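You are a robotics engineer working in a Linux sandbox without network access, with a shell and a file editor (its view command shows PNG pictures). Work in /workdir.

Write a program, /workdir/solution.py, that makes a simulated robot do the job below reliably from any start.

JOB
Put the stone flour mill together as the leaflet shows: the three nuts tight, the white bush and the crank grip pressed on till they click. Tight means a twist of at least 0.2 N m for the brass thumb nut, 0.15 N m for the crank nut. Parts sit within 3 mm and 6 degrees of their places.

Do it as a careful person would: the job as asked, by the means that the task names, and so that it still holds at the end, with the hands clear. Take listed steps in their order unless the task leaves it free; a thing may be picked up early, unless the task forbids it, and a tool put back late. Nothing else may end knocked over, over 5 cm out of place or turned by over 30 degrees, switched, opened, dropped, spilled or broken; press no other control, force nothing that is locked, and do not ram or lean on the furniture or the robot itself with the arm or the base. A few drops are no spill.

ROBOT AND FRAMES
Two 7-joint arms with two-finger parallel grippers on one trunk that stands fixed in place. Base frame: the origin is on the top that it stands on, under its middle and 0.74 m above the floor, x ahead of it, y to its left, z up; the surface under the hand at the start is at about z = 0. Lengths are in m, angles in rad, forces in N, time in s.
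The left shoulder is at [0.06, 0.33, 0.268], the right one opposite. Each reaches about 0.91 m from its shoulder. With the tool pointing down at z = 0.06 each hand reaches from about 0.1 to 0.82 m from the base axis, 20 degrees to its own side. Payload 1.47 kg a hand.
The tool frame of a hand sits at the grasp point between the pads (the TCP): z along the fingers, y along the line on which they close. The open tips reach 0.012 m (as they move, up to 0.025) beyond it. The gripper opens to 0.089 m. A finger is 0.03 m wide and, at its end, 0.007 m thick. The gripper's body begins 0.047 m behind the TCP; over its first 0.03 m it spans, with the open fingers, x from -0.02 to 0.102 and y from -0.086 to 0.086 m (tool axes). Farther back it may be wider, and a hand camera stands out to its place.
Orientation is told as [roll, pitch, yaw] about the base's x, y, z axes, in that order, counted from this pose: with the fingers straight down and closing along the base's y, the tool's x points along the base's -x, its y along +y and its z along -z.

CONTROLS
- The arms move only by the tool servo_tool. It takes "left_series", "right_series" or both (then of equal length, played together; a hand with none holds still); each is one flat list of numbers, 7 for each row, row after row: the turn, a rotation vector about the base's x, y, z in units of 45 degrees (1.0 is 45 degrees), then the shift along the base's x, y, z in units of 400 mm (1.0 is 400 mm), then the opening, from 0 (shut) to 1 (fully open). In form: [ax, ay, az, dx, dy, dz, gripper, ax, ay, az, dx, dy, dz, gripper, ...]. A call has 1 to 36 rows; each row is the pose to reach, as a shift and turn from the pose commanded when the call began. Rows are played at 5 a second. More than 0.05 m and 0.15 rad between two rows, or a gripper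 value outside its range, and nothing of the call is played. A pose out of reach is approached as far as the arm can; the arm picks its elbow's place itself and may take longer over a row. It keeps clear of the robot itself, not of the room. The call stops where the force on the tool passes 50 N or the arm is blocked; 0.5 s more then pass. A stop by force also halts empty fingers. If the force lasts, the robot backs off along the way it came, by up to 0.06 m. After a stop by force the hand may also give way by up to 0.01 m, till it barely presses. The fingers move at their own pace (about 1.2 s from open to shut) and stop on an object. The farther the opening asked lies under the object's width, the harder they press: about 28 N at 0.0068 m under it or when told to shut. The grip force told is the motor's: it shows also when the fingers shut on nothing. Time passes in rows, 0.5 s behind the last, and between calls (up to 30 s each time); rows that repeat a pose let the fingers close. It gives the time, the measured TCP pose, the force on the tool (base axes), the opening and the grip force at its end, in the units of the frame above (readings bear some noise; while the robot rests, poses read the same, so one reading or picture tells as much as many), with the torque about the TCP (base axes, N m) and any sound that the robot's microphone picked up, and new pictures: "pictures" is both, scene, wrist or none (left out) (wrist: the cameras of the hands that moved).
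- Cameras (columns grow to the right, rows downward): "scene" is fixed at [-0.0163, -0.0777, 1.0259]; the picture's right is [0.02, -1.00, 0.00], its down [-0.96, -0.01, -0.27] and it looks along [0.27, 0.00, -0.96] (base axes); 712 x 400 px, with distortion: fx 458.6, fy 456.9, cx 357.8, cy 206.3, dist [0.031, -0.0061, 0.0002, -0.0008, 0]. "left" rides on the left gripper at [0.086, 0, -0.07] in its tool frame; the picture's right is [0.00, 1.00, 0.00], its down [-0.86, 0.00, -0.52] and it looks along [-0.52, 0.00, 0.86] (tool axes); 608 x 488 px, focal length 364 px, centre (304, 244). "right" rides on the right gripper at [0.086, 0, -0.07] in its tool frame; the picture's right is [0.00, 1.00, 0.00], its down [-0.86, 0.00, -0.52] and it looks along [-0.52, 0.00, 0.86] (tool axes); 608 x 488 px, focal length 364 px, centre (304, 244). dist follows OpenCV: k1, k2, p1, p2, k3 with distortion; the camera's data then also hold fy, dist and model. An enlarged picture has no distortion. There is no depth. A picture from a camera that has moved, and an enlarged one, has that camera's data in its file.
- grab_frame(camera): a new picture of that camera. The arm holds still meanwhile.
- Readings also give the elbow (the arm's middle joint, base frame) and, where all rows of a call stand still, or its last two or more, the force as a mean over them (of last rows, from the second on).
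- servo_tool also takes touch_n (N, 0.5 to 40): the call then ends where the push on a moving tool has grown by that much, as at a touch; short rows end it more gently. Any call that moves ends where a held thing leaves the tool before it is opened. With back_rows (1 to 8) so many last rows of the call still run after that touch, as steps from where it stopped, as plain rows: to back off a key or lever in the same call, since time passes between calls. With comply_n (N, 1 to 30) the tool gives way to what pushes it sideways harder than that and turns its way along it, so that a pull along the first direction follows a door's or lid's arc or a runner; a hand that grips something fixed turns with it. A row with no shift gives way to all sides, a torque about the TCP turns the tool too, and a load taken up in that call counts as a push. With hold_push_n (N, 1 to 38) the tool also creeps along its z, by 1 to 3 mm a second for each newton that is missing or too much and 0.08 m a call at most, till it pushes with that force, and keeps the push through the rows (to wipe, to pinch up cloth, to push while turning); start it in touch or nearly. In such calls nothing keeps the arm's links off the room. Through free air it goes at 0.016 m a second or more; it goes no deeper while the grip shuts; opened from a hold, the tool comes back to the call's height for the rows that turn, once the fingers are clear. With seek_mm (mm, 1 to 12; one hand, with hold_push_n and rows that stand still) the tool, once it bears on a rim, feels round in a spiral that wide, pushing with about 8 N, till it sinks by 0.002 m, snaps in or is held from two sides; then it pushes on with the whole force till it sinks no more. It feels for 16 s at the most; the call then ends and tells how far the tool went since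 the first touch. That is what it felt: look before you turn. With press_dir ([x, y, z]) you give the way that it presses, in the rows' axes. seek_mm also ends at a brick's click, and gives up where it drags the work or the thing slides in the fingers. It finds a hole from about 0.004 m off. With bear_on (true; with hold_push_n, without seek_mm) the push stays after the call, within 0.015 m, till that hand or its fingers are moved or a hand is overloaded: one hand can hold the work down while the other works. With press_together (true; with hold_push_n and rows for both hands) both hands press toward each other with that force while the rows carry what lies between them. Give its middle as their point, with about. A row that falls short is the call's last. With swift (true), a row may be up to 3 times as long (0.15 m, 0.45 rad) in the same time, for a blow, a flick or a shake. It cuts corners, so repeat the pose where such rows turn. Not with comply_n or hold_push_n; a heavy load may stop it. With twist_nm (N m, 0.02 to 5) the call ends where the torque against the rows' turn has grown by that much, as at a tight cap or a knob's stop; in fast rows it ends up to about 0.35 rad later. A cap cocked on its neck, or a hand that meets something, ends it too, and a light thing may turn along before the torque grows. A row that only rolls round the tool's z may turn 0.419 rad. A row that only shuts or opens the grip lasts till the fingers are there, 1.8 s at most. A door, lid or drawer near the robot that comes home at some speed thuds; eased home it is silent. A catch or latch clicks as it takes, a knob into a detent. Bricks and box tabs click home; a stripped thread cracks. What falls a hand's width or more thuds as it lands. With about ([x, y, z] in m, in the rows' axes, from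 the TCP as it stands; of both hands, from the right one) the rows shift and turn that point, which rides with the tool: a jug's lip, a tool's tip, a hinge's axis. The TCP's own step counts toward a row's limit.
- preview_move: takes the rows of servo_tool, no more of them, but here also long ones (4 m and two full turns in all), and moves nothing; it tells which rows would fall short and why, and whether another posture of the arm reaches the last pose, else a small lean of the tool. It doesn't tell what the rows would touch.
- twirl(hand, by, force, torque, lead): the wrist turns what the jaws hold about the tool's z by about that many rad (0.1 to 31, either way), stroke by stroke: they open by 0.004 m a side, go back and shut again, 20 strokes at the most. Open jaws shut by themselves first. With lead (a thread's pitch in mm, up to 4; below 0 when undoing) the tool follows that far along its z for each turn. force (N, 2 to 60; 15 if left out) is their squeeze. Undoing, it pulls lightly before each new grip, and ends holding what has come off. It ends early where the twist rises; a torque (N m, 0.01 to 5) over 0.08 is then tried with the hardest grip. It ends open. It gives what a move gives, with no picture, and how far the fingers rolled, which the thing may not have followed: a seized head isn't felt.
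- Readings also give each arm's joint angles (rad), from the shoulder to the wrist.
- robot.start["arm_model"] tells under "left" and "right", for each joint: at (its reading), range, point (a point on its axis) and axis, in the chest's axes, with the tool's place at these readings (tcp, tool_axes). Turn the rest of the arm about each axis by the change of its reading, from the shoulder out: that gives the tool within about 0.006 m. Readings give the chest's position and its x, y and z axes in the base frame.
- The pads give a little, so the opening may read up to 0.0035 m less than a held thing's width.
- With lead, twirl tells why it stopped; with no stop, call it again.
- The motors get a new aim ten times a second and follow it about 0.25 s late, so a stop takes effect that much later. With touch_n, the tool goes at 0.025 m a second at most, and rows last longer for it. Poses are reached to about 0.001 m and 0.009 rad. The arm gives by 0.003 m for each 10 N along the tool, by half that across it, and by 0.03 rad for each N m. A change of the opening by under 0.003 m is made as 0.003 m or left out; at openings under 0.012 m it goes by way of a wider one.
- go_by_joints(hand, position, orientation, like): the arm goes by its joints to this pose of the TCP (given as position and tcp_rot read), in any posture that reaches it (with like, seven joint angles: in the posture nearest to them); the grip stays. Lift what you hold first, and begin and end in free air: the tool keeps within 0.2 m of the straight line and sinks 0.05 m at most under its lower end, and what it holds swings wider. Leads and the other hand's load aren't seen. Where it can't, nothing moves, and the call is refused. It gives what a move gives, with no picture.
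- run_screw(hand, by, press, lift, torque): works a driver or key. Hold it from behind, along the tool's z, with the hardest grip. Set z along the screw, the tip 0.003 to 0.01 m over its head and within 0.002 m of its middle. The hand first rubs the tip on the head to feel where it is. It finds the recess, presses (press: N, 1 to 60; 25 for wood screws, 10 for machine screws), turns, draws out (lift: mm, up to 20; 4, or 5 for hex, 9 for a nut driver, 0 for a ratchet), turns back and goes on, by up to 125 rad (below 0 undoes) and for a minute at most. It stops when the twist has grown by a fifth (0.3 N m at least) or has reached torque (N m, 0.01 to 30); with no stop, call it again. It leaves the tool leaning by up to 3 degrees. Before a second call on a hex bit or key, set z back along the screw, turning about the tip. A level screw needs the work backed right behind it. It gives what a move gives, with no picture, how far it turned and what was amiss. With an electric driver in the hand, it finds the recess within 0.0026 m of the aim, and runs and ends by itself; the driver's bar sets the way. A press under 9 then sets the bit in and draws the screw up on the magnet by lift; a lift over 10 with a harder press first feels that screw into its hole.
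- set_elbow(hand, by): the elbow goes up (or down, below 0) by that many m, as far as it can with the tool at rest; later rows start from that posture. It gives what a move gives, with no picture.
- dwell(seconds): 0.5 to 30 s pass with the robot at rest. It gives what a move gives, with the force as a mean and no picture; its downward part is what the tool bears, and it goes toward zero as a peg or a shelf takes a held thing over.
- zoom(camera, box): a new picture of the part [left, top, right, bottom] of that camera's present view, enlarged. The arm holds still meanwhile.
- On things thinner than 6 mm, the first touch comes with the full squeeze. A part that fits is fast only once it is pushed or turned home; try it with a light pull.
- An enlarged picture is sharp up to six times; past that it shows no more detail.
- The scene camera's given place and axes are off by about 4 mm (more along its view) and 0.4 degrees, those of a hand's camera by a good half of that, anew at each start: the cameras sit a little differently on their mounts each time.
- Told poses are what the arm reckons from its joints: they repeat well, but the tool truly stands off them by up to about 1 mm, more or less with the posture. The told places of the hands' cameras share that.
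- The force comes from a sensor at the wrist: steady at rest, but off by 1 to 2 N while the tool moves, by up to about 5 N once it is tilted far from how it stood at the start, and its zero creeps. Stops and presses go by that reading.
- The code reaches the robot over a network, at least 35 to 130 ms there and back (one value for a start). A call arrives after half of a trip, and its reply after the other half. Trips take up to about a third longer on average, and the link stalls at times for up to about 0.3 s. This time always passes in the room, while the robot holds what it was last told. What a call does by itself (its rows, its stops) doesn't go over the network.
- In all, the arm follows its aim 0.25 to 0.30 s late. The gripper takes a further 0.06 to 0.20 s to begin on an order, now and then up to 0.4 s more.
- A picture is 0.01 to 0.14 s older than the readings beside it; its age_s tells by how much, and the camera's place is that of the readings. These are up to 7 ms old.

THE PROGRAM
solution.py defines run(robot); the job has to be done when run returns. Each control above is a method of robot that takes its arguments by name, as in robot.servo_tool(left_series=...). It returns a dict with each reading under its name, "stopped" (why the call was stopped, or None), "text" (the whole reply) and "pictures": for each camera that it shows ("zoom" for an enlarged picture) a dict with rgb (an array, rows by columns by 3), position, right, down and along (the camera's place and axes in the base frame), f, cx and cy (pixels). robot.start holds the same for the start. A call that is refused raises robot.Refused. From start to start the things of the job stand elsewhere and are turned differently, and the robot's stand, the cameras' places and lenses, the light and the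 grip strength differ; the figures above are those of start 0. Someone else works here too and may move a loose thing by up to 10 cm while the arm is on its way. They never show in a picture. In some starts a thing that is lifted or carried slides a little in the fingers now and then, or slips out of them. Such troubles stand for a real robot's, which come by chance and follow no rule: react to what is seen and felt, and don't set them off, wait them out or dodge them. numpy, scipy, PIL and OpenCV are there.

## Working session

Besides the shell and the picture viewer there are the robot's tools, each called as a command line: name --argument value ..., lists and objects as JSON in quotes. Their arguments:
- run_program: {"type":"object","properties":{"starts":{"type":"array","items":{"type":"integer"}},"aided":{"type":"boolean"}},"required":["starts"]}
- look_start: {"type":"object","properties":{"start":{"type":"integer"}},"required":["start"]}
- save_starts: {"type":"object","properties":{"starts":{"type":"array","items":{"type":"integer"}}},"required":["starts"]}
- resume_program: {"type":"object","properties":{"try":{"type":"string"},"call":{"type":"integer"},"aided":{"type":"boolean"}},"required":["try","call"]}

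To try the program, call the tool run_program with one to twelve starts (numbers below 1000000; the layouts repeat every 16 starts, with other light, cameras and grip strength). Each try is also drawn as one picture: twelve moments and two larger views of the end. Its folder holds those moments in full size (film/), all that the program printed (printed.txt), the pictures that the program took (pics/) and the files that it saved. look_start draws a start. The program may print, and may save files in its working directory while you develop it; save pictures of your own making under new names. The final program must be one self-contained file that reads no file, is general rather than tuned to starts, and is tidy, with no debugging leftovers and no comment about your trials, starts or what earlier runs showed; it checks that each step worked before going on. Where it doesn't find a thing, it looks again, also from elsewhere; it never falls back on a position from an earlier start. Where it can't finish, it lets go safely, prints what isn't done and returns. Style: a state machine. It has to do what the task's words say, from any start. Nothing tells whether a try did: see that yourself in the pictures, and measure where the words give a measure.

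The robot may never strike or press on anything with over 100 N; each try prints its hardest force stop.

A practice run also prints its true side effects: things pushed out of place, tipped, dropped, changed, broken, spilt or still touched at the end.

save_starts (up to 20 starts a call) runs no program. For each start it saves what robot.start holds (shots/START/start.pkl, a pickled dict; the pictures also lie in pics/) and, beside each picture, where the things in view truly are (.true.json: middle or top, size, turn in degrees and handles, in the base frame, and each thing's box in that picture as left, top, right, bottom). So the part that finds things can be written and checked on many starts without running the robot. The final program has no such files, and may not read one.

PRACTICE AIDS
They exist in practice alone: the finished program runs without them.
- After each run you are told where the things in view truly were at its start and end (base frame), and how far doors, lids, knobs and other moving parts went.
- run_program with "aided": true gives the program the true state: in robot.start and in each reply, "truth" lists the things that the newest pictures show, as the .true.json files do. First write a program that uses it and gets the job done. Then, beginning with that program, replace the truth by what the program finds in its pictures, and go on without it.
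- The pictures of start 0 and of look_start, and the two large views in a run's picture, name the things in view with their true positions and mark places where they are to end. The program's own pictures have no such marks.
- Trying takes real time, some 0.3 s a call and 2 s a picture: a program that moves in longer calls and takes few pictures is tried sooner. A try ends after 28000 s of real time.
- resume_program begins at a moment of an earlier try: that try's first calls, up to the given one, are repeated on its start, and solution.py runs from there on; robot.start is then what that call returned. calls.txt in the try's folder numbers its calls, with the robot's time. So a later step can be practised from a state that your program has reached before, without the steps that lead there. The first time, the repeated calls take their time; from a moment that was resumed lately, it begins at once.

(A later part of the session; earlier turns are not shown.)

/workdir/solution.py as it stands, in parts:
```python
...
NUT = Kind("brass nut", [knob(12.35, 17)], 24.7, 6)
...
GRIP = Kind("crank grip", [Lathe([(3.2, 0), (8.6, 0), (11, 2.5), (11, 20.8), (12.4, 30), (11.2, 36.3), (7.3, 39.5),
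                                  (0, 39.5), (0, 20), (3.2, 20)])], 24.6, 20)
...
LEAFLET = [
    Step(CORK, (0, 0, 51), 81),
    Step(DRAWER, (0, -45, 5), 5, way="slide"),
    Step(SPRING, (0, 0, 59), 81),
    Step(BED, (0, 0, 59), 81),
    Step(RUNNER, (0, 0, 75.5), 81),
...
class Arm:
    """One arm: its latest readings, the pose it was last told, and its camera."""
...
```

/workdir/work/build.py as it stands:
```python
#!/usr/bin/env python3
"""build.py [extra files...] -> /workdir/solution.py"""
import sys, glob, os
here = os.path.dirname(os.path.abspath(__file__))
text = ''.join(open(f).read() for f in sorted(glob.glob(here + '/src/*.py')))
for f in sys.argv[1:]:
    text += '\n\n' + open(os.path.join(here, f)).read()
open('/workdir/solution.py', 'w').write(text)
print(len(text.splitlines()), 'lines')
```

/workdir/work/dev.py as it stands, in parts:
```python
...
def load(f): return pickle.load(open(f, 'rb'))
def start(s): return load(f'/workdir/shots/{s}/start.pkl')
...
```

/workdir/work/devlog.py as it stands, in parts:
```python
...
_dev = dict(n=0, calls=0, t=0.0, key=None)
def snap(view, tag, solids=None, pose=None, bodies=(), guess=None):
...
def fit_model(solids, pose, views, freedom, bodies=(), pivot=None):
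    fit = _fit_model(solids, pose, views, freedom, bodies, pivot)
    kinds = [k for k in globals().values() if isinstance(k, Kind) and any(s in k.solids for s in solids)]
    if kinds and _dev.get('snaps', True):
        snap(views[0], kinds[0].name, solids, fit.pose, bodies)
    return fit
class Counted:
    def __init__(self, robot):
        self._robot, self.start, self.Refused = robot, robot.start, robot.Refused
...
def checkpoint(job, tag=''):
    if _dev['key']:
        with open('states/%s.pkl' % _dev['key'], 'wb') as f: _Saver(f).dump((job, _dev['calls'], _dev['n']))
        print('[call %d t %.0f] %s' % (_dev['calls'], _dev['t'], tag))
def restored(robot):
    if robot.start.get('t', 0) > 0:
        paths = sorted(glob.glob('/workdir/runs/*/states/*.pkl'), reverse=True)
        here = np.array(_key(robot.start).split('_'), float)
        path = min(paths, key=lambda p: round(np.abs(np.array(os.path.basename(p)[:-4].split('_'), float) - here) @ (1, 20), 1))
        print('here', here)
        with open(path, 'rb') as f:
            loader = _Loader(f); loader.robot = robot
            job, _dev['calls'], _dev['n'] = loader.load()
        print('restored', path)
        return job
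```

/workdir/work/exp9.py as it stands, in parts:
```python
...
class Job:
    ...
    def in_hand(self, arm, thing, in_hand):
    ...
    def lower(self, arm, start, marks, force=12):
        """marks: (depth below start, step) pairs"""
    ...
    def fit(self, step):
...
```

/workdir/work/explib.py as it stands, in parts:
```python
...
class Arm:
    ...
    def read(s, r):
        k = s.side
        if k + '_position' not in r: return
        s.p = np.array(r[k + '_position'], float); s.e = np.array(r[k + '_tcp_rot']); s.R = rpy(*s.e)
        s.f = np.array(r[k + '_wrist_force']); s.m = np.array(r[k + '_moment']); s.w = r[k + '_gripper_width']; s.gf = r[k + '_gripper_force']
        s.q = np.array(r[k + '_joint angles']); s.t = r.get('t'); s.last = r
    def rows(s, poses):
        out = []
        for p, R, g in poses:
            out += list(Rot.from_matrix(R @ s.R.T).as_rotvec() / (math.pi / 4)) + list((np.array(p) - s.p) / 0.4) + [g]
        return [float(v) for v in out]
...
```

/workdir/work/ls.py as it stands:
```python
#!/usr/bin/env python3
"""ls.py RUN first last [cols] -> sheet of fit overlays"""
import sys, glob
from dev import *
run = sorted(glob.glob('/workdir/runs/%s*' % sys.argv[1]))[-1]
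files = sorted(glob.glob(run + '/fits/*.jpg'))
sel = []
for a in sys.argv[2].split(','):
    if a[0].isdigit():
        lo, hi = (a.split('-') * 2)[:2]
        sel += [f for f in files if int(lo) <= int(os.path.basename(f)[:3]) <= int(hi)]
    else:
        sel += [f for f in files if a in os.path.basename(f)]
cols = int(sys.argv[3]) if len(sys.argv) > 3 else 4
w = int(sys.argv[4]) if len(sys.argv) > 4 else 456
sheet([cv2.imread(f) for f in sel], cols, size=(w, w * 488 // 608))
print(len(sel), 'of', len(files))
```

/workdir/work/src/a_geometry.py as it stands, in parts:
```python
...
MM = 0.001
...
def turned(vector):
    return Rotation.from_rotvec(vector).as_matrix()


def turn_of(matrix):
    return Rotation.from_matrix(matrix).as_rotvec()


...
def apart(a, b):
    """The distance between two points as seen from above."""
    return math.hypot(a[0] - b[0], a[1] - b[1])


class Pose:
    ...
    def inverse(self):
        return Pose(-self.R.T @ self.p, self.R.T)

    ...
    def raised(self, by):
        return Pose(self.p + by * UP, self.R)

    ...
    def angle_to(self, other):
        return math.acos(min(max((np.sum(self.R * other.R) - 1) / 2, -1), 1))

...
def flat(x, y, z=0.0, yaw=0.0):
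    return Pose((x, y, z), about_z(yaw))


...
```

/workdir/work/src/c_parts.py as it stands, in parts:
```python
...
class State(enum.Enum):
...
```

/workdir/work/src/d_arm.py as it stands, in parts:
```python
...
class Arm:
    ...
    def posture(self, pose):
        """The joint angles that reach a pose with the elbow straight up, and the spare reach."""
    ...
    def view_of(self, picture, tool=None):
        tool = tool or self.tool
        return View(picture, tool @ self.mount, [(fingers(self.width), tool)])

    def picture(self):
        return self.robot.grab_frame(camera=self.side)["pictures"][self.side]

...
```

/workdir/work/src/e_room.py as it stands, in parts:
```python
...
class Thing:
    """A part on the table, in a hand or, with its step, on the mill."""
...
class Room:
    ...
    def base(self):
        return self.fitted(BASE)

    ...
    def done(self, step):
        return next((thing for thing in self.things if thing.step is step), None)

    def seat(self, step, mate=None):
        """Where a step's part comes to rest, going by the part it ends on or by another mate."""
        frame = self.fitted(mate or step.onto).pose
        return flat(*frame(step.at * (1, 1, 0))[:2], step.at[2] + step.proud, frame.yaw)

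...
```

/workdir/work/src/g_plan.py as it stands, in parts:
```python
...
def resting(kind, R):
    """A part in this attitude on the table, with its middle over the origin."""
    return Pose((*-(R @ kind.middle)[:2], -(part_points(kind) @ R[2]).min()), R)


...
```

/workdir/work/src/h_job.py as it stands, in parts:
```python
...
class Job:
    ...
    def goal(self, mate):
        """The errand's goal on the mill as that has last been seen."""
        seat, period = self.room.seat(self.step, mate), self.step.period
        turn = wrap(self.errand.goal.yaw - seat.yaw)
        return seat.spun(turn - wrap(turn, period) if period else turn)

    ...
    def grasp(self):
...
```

```bash
cd /workdir/work; python3 - <<'E'
s=open('devlog.py').read()
s=s.replace('''        snap(views[0], kinds[0].name, solids, fit.pose, bodies)
''','''        snap(views[0], kinds[0].name, solids, fit.pose, bodies)
        m = kinds[0].middle
        print('    fit %03d %-12s d %s turn %s share %.2f n %d' % (_dev['n'], kinds[0].name, (fit.pose(m) - pose(m)) @ freedom.axes / MM, np.degrees(turn_of(fit.pose.R @ pose.R.T) @ freedom.axes).round(1), fit.share, fit.count))
''')
s+='''
def _trace(name):
    method = getattr(Job, name)
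    def traced(self):
        if name in ('choose',): checkpoint(self)
        t0 = time.process_time()
        print('%s  [call %d t %.0f]' % (name.upper(), _dev['calls'], _dev['t']), flush=True)
        try:
            nxt = method(self)
        finally:
            dt = time.process_time() - t0
            if dt > 1.5: print('    cpu %.1f' % dt)
        e = self.errand
        if name == 'choose' and nxt is State.LOCATE:
            tool = e.thing.pose @ e.grasp
            print('  errand', e.thing.kind.name, e.arm.side, 'from', e.thing.middle / MM, 'to', 'SEAT' if e.step else e.goal.p / MM, 'ease %.2f' % e.ease, 'w %.1f' % (e.hold.width / MM),
                  'lean %.2f' % (math.pi - tool.lean), 'q7 %.1f %.1f' % (e.arm.posture(tool)[0][6], e.arm.posture(e.goal @ e.grasp)[0][6]))
        if name == 'grasp': print('    width %.1f' % (e.arm.width / MM), 'F', e.arm.force, 'grip', e.arm.reply[e.arm.side + '_gripper_force'], 'off', (e.arm.in_hand.p - e.grasp.inverse.p) / MM)
        if name in ('insert', 'slide') and e.arm.load: print('    at', (self.room.base.pose.inverse @ e.arm.load.pose).p / MM, 'seat', self.step.at / MM, 'F', e.arm.force)
        return nxt
    setattr(Job, name, traced)
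for _s in State:
    if hasattr(Job, _s.name.lower()): _trace(_s.name.lower())
_twirl, _servo, _clamp = Arm.twirl, Arm.servo, Job.clamp_crank
def _traced_twirl(self, *a):
    r = _twirl(self, *a); print('    twirl z %.1f q7 %.2f' % (self.tool.p[2] / MM, self.joints[6]), 'F', self.force); return r
def _traced_servo(self, rows, **o):
    _servo(self, rows, **o)
    if sys._getframe(1).f_code.co_name == 'lean': print('    lean', self.tool.p / MM, 'F', self.force)
    elif self.reply['stopped'] is None and (np.linalg.norm(self.tool.p - rows[-1].p) > 4 * MM or self.tool.angle_to(rows[-1]) > 0.04): print('    !! short', self.side, (self.tool.p - rows[-1].p) / MM, rows[-1].p, 'angle %.2f' % self.tool.angle_to(rows[-1]), self.joints)
def _traced_clamp(self, *a):
    r = _clamp(self, *a); arm = r[0]
    print('    clamp', arm.side, 'w %.1f' % (arm.width / MM), 'F', arm.force, 'grip', arm.reply[arm.side + '_gripper_force'], 'joints', arm.joints)
    snap(arm.view_of(arm.picture()), 'clamp'); return r
Arm.twirl, Arm.servo, Job.clamp_crank = _traced_twirl, _traced_servo, _traced_clamp
def run(robot):
    robot = Counted(robot)
    job = restored(robot)
    job.run(State.CHOOSE) if job else Job(robot).run()
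'''
open('devlog.py','w').write(s)
E
cat > run11.py <<'E'
def run(robot):
    robot = Counted(robot)
    old = restored(robot)
    job = Job(robot); room = job.room
    for a, b in zip(job.arms, old.arms):
        a.mount, a.lens, a.opening = b.mount, b.lens, b.opening
    room.things = [Thing(t.kind, t.pose, t.step, True if t.step else False) for t in old.room.things]
    room.clutter = [c for c in old.room.fixed[5:] if apart(c, (0.30, 0.26)) > 0.01]
    room.floor = np.array([(x, y, 0) for x in np.arange(0.1, 0.52, 0.015) for y in np.arange(-0.4, 0.4, 0.015)])
    for step in LEAFLET[:11]:
        if not room.done(step): room.things.append(Thing(step.kind, room.seat(step).raised(-0.06 if step.kind is NUT else 0), step, True))
    room.things.append(Thing(GRIP, flat(0.301, 0.268, 0, math.pi / 2) @ resting(GRIP, turned((0, math.pi / 2 - 0.048, 0)))))
    job.run(State.CHOOSE)
E
python3 - <<'E'
s=open('/workdir/work/devlog.py').read()
s=s.replace("def restored(robot):\n    if robot.start.get('t', 0) > 0:\n","def restored(robot):\n    if robot.start.get('t', 0) > 0:\n")
print(s[s.index('def restored'):s.index('def _trace')])
E
python3 build.py devlog.py run11.py; grep -n "robot.start" src/*.py
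```

```text
def restored(robot):
    if robot.start.get('t', 0) > 0:
        paths = sorted(glob.glob('/workdir/runs/*/states/*.pkl'), reverse=True)
        here = np.array(_key(robot.start).split('_'), float)
        path = min(paths, key=lambda p: round(np.abs(np.array(os.path.basename(p)[:-4].split('_'), float) - here) @ (1, 20), 1))
        print('here', here)
        with open(path, 'rb') as f:
            loader = _Loader(f); loader.robot = robot
            job, _dev['calls'], _dev['n'] = loader.load()
        print('restored', path)
        return job


1907 lines
src/d_arm.py:85:        self.model = {name: np.array(value, float) for name, value in robot.start["arm_model"][side].items()}
src/d_arm.py:86:        self.chest = np.array(robot.start["chest position"], float)
src/d_arm.py:89:        self.mount, self.lens = MOUNT, robot.start["pictures"][side]
src/d_arm.py:92:        self.note(robot.start)
```

```bash
cd /workdir/work; python3 - <<'E'
s=open('run11.py').read()
s=s.replace("    old = restored(robot)\n","    old = restored(robot)\n    first = pickle.load(open('/workdir/shots/0/start.pkl', 'rb'))\n    robot.start = {**first, **robot.start, 'pictures': first['pictures']}\n")
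open('run11.py','w').write(s)
E
python3 build.py devlog.py run11.py
```

```text
1909 lines
```

resume_program --try "020_start0" --call 339

```text
start 0: the program ran to its end; ended at 794 s after 94 calls; force stops 0; side effects: none; picture: runs/023_start0/film.png
truly, at the start (base frame, m): mill base middle [0.313, 0.021, 0.06], turned 7.0 degrees; flour drawer middle [0.187, -0.286, 0.017], turned -141.0 degrees; cork pad middle [0.133, 0.039, 0.004], turned 16.0 degrees; bed stone middle [0.173, 0.271, 0.008], turned -176.0 degrees; stone spring middle [0.182, 0.167, 0.008], turned 134.0 degrees; runner stone middle [0.103, 0.164, 0.01], turned -118.0 degrees; stone casing middle [0.588, 0.067, 0.026], turned -161.0 degrees; mill pillar middle [0.32, -0.136, 0.027], turned 153.0 degrees; mill pillar middle [0.317, -0.077, 0.027], turned 51.0 degrees; mill bridge middle [0.481, 0.043, 0.004], turned 79.0 degrees; grain hopper middle [0.375, -0.322, 0.028], turned -171.0 degrees; hopper lid middle [0.319, -0.222, 0.007], turned 124.0 degrees; drive shaft middle [0.377, 0.125, 0.062], turned -120.0 degrees; mill crank middle [0.413, -0.182, 0.013], turned -87.0 degrees; crank washer middle [0.453, 0.235, 0.003], turned -80.0 degrees; brass thumb nut middle [0.075, -0.087, 0.009], turned 62.0 degrees
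truly, at the end (base frame, m): mill base middle [0.313, 0.021, 0.06], turned 7.0 degrees; flour drawer middle [0.187, -0.286, 0.017], turned -141.0 degrees; stone casing middle [0.313, 0.021, 0.073], turned -173.0 degrees; mill pillar middle [0.259, 0.015, 0.074], turned 172.0 degrees; mill pillar middle [0.366, 0.027, 0.074], turned 36.0 degrees; mill bridge middle [0.313, 0.021, 0.104], turned 7.0 degrees; grain hopper middle [0.313, 0.021, 0.13], turned -113.0 degrees; hopper lid middle [0.313, 0.021, 0.159], turned 158.0 degrees; mill crank middle [0.349, 0.027, 0.188], turned 9.0 degrees; crank washer middle [0.314, 0.021, 0.186], turned -113.0 degrees; brass thumb nut middle [0.075, -0.087, 0.009], turned 62.0 degrees; brass thumb nut middle [0.206, -0.181, 0.009], turned -85.0 degrees; shaft bush middle [0.314, 0.021, 0.167], turned -106.0 degrees; crank nut middle [0.314, 0.021, 0.197], turned 45.0 degrees; crank grip middle [0.301, 0.268, 0.012], turned -90.0 degrees; shaft holder middle [0.377, 0.125, 0.016], turned -120.0 degrees
w 5 (left hand)': 'the arm was blocked (hand on something outside); the commanded pose is now the measured one'}
[call 426 t 785] 
CHOOSE  [call 426 t 785]
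TIGHTEN  [call 426 t 785]
crank nut: could not turn a nut tight: the left hand did not get there
RECOVER  [call 426 t 785]
    !! call 427 servo_tool {'the left wrist leant on something, up to 50 N': '', 'hardest press of base, trunk or arm so far': '47 N', 'stops so far': 2, 'stopped in row 3 (left hand)': 'the arm was blocked (hand on something outside); the commanded pose is now the measured one'}
[call 427 t 787] 
CHOOSE  [call 427 t 787]
TIGHTEN  [call 427 t 787]
crank nut: could not turn a nut tight: the left hand did not get there
RECOVER  [call 427 t 787]
    !! call 428 servo_tool {'the left wrist leant on something, up to 51 N': '', 'hardest press of base, trunk or arm so far': '50 N', 'stops so far': 3, 'stopped in row 3 (left hand)': 'the arm was blocked (hand on something outside); the commanded pose is now the measured one'}
[call 428 t 788] 
CHOOSE  [call 428 t 788]
TIGHTEN  [call 428 t 788]
crank nut: could not turn a nut tight: the left hand did not get there
RECOVER  [call 428 t 788]
    !! call 429 servo_tool {'the left wrist leant on something, up to 67 N': '', 'hardest press of base, trunk or arm so far': '63 N', 'stops so far': 4, 'stopped in row 3 (left hand)': 'the arm was blocked (hand on something outside); the commanded pose is now the measured one'}
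[call 429 t 791] 
CHOOSE  [call 429 t 791]
TIGHTEN  [call 429 t 791]
crank nut: could not turn a nut tight: the left hand did not get there
RECOVER  [call 429 t 791]
    !! call 430 servo_tool {'the left wrist leant on something, up to 36 N': '', 'hardest press of base, trunk or arm so far': '63 N', 'stops so far': 5, 'stopped in row 5 (left hand)': 'the arm was blocked (hand on something outside); the commanded pose is now the measured one'}
[call 430 t 792] 
CHOOSE  [call 430 t 792]
TIGHTEN  [call 430 t 792]
crank nut: could not turn a nut tight: the left hand did not get there
RECOVER  [call 430 t 792]
    !! call 431 servo_tool {'the left wrist leant on something, up to 47 N': '', 'hardest press of base, trunk or arm so far': '63 N', 'stops so far': 6, 'stopped in row 3 (left hand)': 'the arm was blocked (hand on something outside); the commanded pose is now the measured one'}
[call 431 t 794] 
CHOOSE  [call 431 t 794]
LEAVE  [call 431 t 794]
crank nut: could not take the hands away and report: the left hand did not get there
```

```bash
cd /workdir/runs/023_start0; head -90 printed.txt | cut -c1-300
```

```text
here [469.7    9.18]
restored /workdir/runs/020_start0/states/469.60_9.176.pkl
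CHOOSE  [call 339 t 0]
  errand crank nut left from [665.8  46.    8.6] to SEAT ease 1.09 w 27.2 lean 0.00 q7 2.0 1.8
LOCATE  [call 339 t 0]
    fit 095 crank nut    d [-4.52  3.47  0.  ] turn [-0.  0. -0.] share 0.61 n 378
[call 342 t 475] 
CHOOSE  [call 342 t 475]
  errand crank nut left from [661.28  49.47   8.6 ] to SEAT ease 1.14 w 27.2 lean 0.00 q7 2.0 1.3
LOCATE  [call 342 t 475]
    fit 096 crank nut    d [0.84 0.12 0.  ] turn [-0.  0. -0.] share 0.68 n 378
GRASP  [call 344 t 477]
    fit 097 crank nut    d [-0.04  0.44  0.  ] turn [-0.  0. -0.] share 0.66 n 378
    fit 098 crank nut    d [ 0.45 -0.07 -0.37] turn [ 0.1 -0.6 -0. ] share 0.71 n 378
    width 28.1 F [-0.3 -0.2  0.3] grip 28.2 off [ 0.13  0.18 -0.4 ]
ALIGN  [call 348 t 482]
    fit 099 crank nut    d [ 0.33 -0.04 -0.29] turn [-0.1  0.3  0. ] share 0.80 n 378
    fit 100 base         d [-0.04  1.45 -0.  ] turn [-0.  0.  0.] share 0.87 n 299
    fit 101 shaft        d [ 1.16 -1.83  0.  ] turn [0. 0. 0.] share 0.85 n 39
INSERT  [call 354 t 487]
    !! short left [ 0.49 -0.83  4.6 ] [0.31 0.02 0.22] angle 0.00 [ 0.84 -0.23  0.04  2.29  0.01  1.08  1.26]
    at [  1.38  -0.6  195.  ] seat [  0.   0. 189.] F [-1.3  0.9  8. ]
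CHECK  [call 355 t 491]
    !! short left [-0.6  0.4 -4.5] [0.31 0.02 0.27] angle 0.00 [ 0.83 -0.26  0.05  2.21  0.01  1.19  1.26]
    fit 102 crank nut    d [-0.53 -0.52  0.  ] turn [0. 0. 0.] share 0.67 n 378
crank nut: in place
[call 357 t 494] 
CHOOSE  [call 357 t 494]
TIGHTEN  [call 357 t 494]
    clamp right w 26.0 F [-1.4 -0.2  0.1] grip 27.8 joints [ 0.2   0.41  0.07  2.22  1.46  1.6  -1.06]
    fit 104 base         d [-0.36 -1.75 -0.  ] turn [-0.   0.  -0.1] share 0.89 n 371
    fit 105 crank nut    d [0.   0.49 0.  ] turn [ 0.  0. -0.] share 0.72 n 378
REFUSED twirl 0 the controller broke the call off; the robot may have moved
crank nut: could not turn a nut tight: the controller broke the call off; the robot may have moved
RECOVER  [call 369 t 516]
    !! short left [-0.67  0.26 -1.63] [0.31 0.02 0.29] angle 0.16 [ 0.58 -0.28  0.26  2.15  0.09  1.26 -0.23]
[call 371 t 572] 
CHOOSE  [call 371 t 572]
TIGHTEN  [call 371 t 572]
    clamp left w 25.6 F [-2.  -0.3  0.6] grip 28.3 joints [ 0.21  0.72  0.    1.69  1.    2.03 -0.98]
    fit 107 base         d [-0.77  0.75  0.  ] turn [-0.   0.   0.1] share 0.91 n 358
    fit 108 crank nut    d [1.   0.33 0.  ] turn [-0.  0. -0.] share 0.86 n 379
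REFUSED twirl 0 the controller broke the call off; the robot may have moved
crank nut: could not turn a nut tight: the controller broke the call off; the robot may have moved
RECOVER  [call 384 t 592]
    !! short right [-1.08 -1.17 -1.81] [0.31 0.02 0.29] angle 0.52 [ 0.61 -0.18  0.31  2.06  0.05  1.23 -0.56]
[call 386 t 656] 
CHOOSE  [call 386 t 656]
TIGHTEN  [call 386 t 656]
    clamp right w 26.0 F [-2.1  0.  -0.2] grip 27.5 joints [ 0.18  0.41  0.09  2.22  1.45  1.59 -1.06]
    fit 110 base         d [ 1.19 -0.42 -0.  ] turn [ 0.   0.  -0.1] share 0.85 n 395
    fit 111 crank nut    d [ 0.91 -2.23 -0.  ] turn [ 0. -0. -0.] share 0.88 n 379
    !! call 402 twirl {'fingers rolled': 10.455, 'strokes': 6}
    twirl z 223.1 q7 -1.28 F [-0.2 -0.1  0. ]
    fit 112 crank nut    d [-2.01  0.46  0.  ] turn [ 0. -0. -0.] share 0.77 n 379
crank nut: could not turn a nut tight: it did not come down tight
RECOVER  [call 405 t 737]
[call 407 t 741] 
CHOOSE  [call 407 t 741]
TIGHTEN  [call 407 t 741]
    clamp left w 25.6 F [-2.5  0.1  0.5] grip 27.7 joints [ 0.19  0.72  0.04  1.68  0.98  2.01 -0.96]
    fit 114 base         d [-1.03  0.33 -0.  ] turn [-0.   0.   0.1] share 0.91 n 359
    fit 115 crank nut    d [-0.32  4.19 -0.  ] turn [0. 0. 0.] share 0.85 n 378
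    !! call 420 twirl {'fingers rolled': 0.017, 'strokes': 2}
    twirl z 222.6 q7 0.17 F [-0.1 -0.5 -0.5]
    fit 116 crank nut    d [-0.05 -2.4  -0.  ] turn [-0.  0.  0.] share 0.66 n 379
crank nut: could not turn a nut tight: it did not come down tight
RECOVER  [call 423 t 779]
[call 425 t 783] 
CHOOSE  [call 425 t 783]
TIGHTEN  [call 425 t 783]
crank nut: could not turn a nut tight: the left hand did not get there
RECOVER  [call 425 t 783]
    !! call 426 servo_tool {'the left wrist leant on something, up to 35 N': '', 'hardest press of base, trunk or arm so far': '35 N', 'stops so far': 1, 'stopped in row 5 (left hand)': 'the arm was blocked (hand on something outside); the commanded pose is now the measured one'}
[call 426 t 785] 
CHOOSE  [call 426 t 785]
TIGHTEN  [call 426 t 785]
crank nut: could not turn a nut tight: the left hand did not get there
RECOVER  [call 426 t 785]
    !! call 427 servo_tool {'the left wrist leant on something, up to 50 N': '', 'hardest press of base, trunk or arm so far': '47 N', 'stops so far': 2, 'stopped in row 3 (left hand)': 'the arm was blocked (hand on something outside); the commanded pose is now the measured one'}
[call 427 t 787] 
CHOOSE  [call 427 t 787]
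TIGHTEN  [call 427 t 787]
crank nut: could not turn a nut tight: the left hand did not get there
RECOVER  [call 427 t 787]
    !! call 428 servo_tool {'the left wrist leant on something, up to 51 N': '', 'hardest press of base, trunk or arm so far': '50 N', 'stops so far': 3, 'stopped in row 3 (left hand)': 'the arm was blocked (hand on something outside); the commanded pose is now the measured one'}
[call 428 t 788] 
CHOOSE  [call 428 t 788]
TIGHTEN  [call 428 t 788]
crank nut: could not turn a nut tight: the left hand did not get there
```

View /workdir/runs/023_start0/film.png

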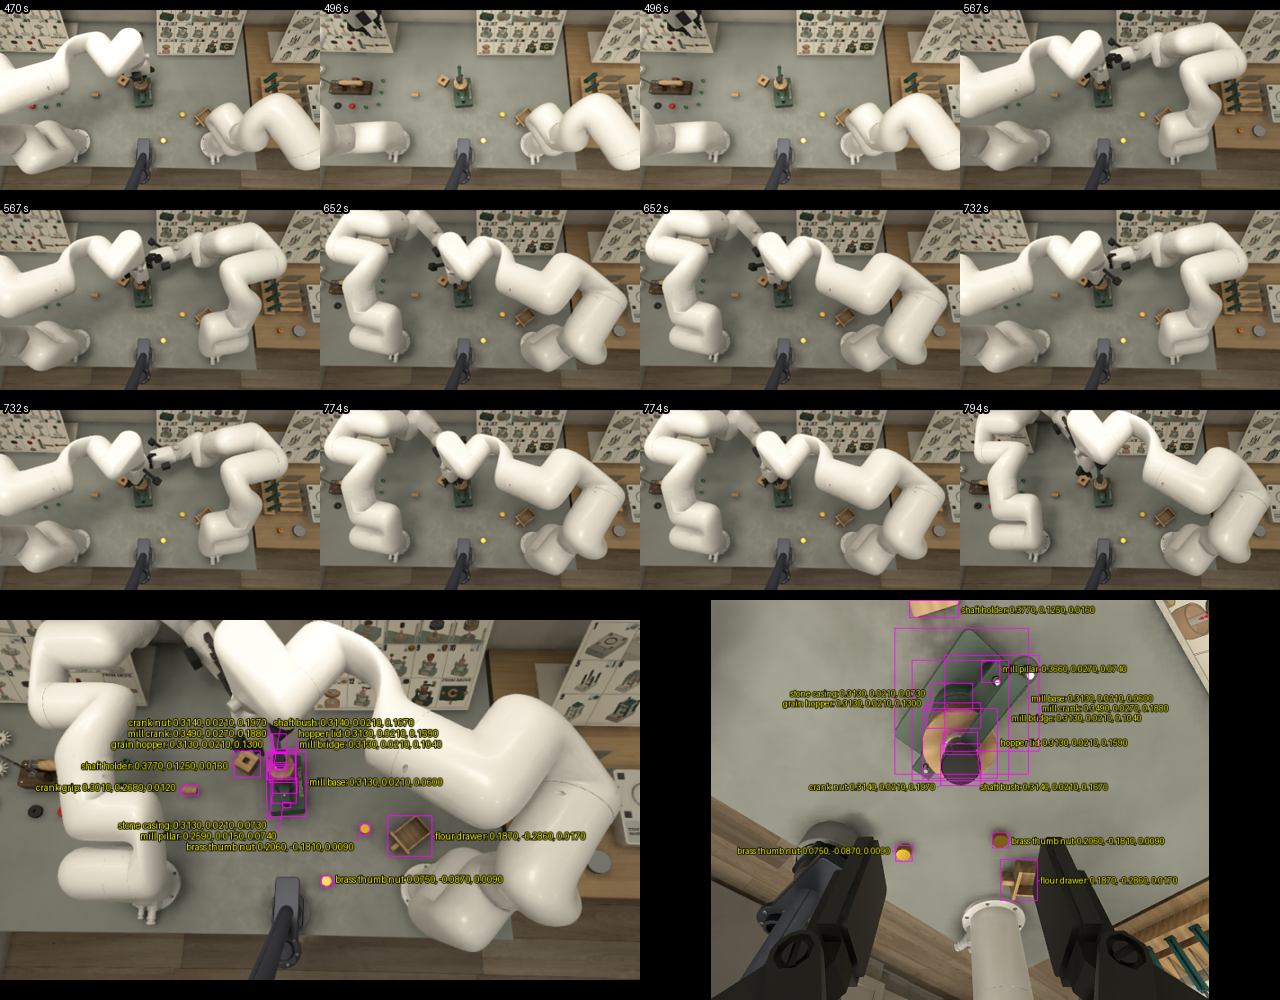

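```bash
cd /workdir/runs/023_start0; ls -l --time-style=full-iso fits | awk '{print $7,$9}' | cut -c1-8,19-; sed -n '355,425p' calls.txt | cut -c1-170; cd /workdir/runs/019_start0;  ls -l --time-style=full-iso fits | awk '{print $7,$9}' | cut -c1-8,19-
```

```text
 
15:49:33 095_crank_nut.jpg
15:49:36 096_crank_nut.jpg
15:49:45 097_crank_nut.jpg
15:49:45 098_crank_nut.jpg
15:50:02 099_crank_nut.jpg
15:50:03 100_base.jpg
15:50:04 101_shaft.jpg
15:50:44 102_crank_nut.jpg
15:51:31 103_clamp.jpg
15:52:25 104_base.jpg
15:52:28 105_crank_nut.jpg
16:01:53 106_clamp.jpg
16:02:35 107_base.jpg
16:02:38 108_crank_nut.jpg
16:11:59 109_clamp.jpg
16:12:53 110_base.jpg
16:12:56 111_crank_nut.jpg
16:21:12 112_crank_nut.jpg
16:21:59 113_clamp.jpg
16:22:50 114_base.jpg
16:22:53 115_crank_nut.jpg
16:25:13 116_crank_nut.jpg
355 491.3 s servo_tool
356 493.7 s servo_tool
357 493.8 s zoom
358 495.9 s go_by_joints
359 498.6 s go_by_joints
360 500.6 s servo_tool
361 502.9 s go_by_joints
362 506.0 s servo_tool
363 507.4 s servo_tool
364 507.4 s grab_frame
365 510.1 s go_by_joints
366 512.8 s go_by_joints
367 512.9 s zoom
368 513.1 s zoom
369 516.5 s servo_tool
370 569.4 s servo_tool
371 571.6 s servo_tool
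372 574.1 s go_by_joints
373 575.3 s servo_tool
374 576.2 s servo_tool
375 578.1 s go_by_joints
376 579.4 s servo_tool
377 582.6 s servo_tool
378 584.0 s servo_tool
379 584.0 s grab_frame
380 586.1 s go_by_joints
381 588.8 s go_by_joints
382 588.9 s zoom
383 589.1 s zoom
384 592.5 s servo_tool
385 654.3 s servo_tool
386 656.5 s servo_tool
387 657.9 s servo_tool
388 660.8 s go_by_joints
389 662.0 s servo_tool
390 662.9 s servo_tool
391 664.5 s go_by_joints
392 666.0 s go_by_joints
393 667.4 s servo_tool
394 670.5 s servo_tool
395 671.9 s servo_tool
396 671.9 s grab_frame
397 674.5 s go_by_joints
398 677.1 s go_by_joints
399 677.2 s zoom
400 677.4 s zoom
401 680.8 s servo_tool
402 732.4 s twirl
403 734.0 s servo_tool
404 734.1 s zoom
405 736.6 s servo_tool
406 739.0 s servo_tool
407 741.2 s servo_tool
408 744.3 s go_by_joints
409 745.5 s servo_tool
410 747.6 s go_by_joints
411 748.6 s servo_tool
412 751.6 s servo_tool
413 753.0 s servo_tool
414 753.1 s grab_frame
415 755.6 s go_by_joints
416 757.5 s go_by_joints
417 757.6 s zoom
418 757.8 s zoom
419 761.8 s servo_tool
420 774.5 s twirl
421 776.1 s servo_tool
422 776.2 s zoom
423 778.6 s servo_tool
424 780.9 s servo_tool
425 783.1 s servo_tool
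 
14:51:01 053_brass_nut.jpg
14:51:05 054_brass_nut.jpg
14:51:15 055_brass_nut.jpg
14:51:16 056_base.jpg
14:53:23 057_twirled.jpg
14:55:33 058_twirled.jpg
14:56:59 059_twirled.jpg
14:57:00 060_seated.jpg
14:57:06 061_released.jpg
```

```bash
cd /workdir/work; python3 ls.py 023 100-116 5 370
```

```text
17 of 22
```

View /workdir/work/m.png

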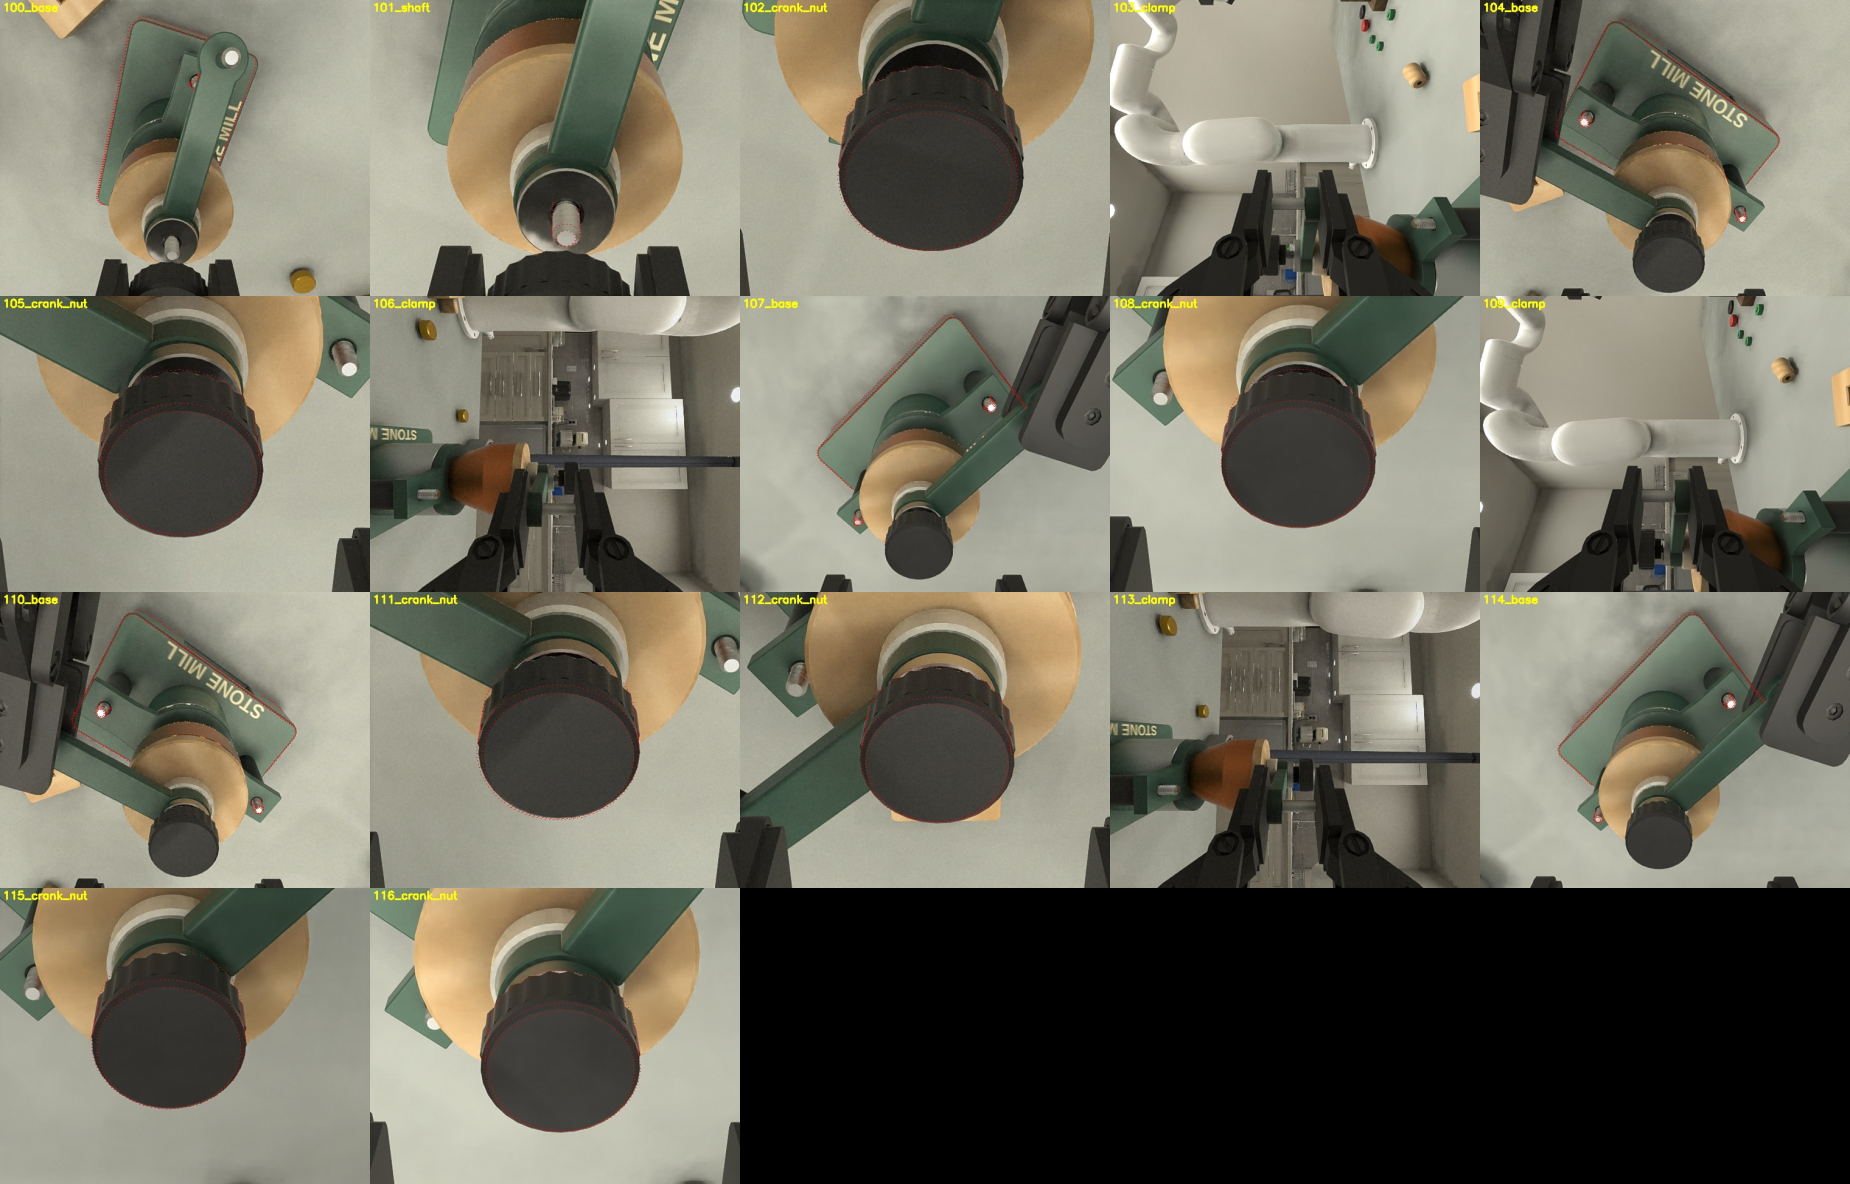

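```bash
cd /workdir/work; ls; wc -l src/*.py; cat build.py
```

```text
build.py
bundle.py
dev.py
devlog.py
exp10.py
exp6.py
exp9.py
explib.py
leaf_a.png
leaf_b.png
leaf_c.png
ls.py
m.png
old
ortho.py
run11.py
run9.py
src
  271 src/a_geometry.py
  184 src/b_vision.py
  162 src/c_parts.py
  240 src/d_arm.py
  224 src/e_room.py
  271 src/g_plan.py
  425 src/h_job.py
    4 src/z_run.py
 1781 total
#!/usr/bin/env python3
"""build.py [extra files...] -> /workdir/solution.py"""
import sys, glob, os
here = os.path.dirname(os.path.abspath(__file__))
text = ''.join(open(f).read() for f in sorted(glob.glob(here + '/src/*.py')))
for f in sys.argv[1:]:
    text += '\n\n' + open(os.path.join(here, f)).read()
open('/workdir/solution.py', 'w').write(text)
print(len(text.splitlines()), 'lines')
```

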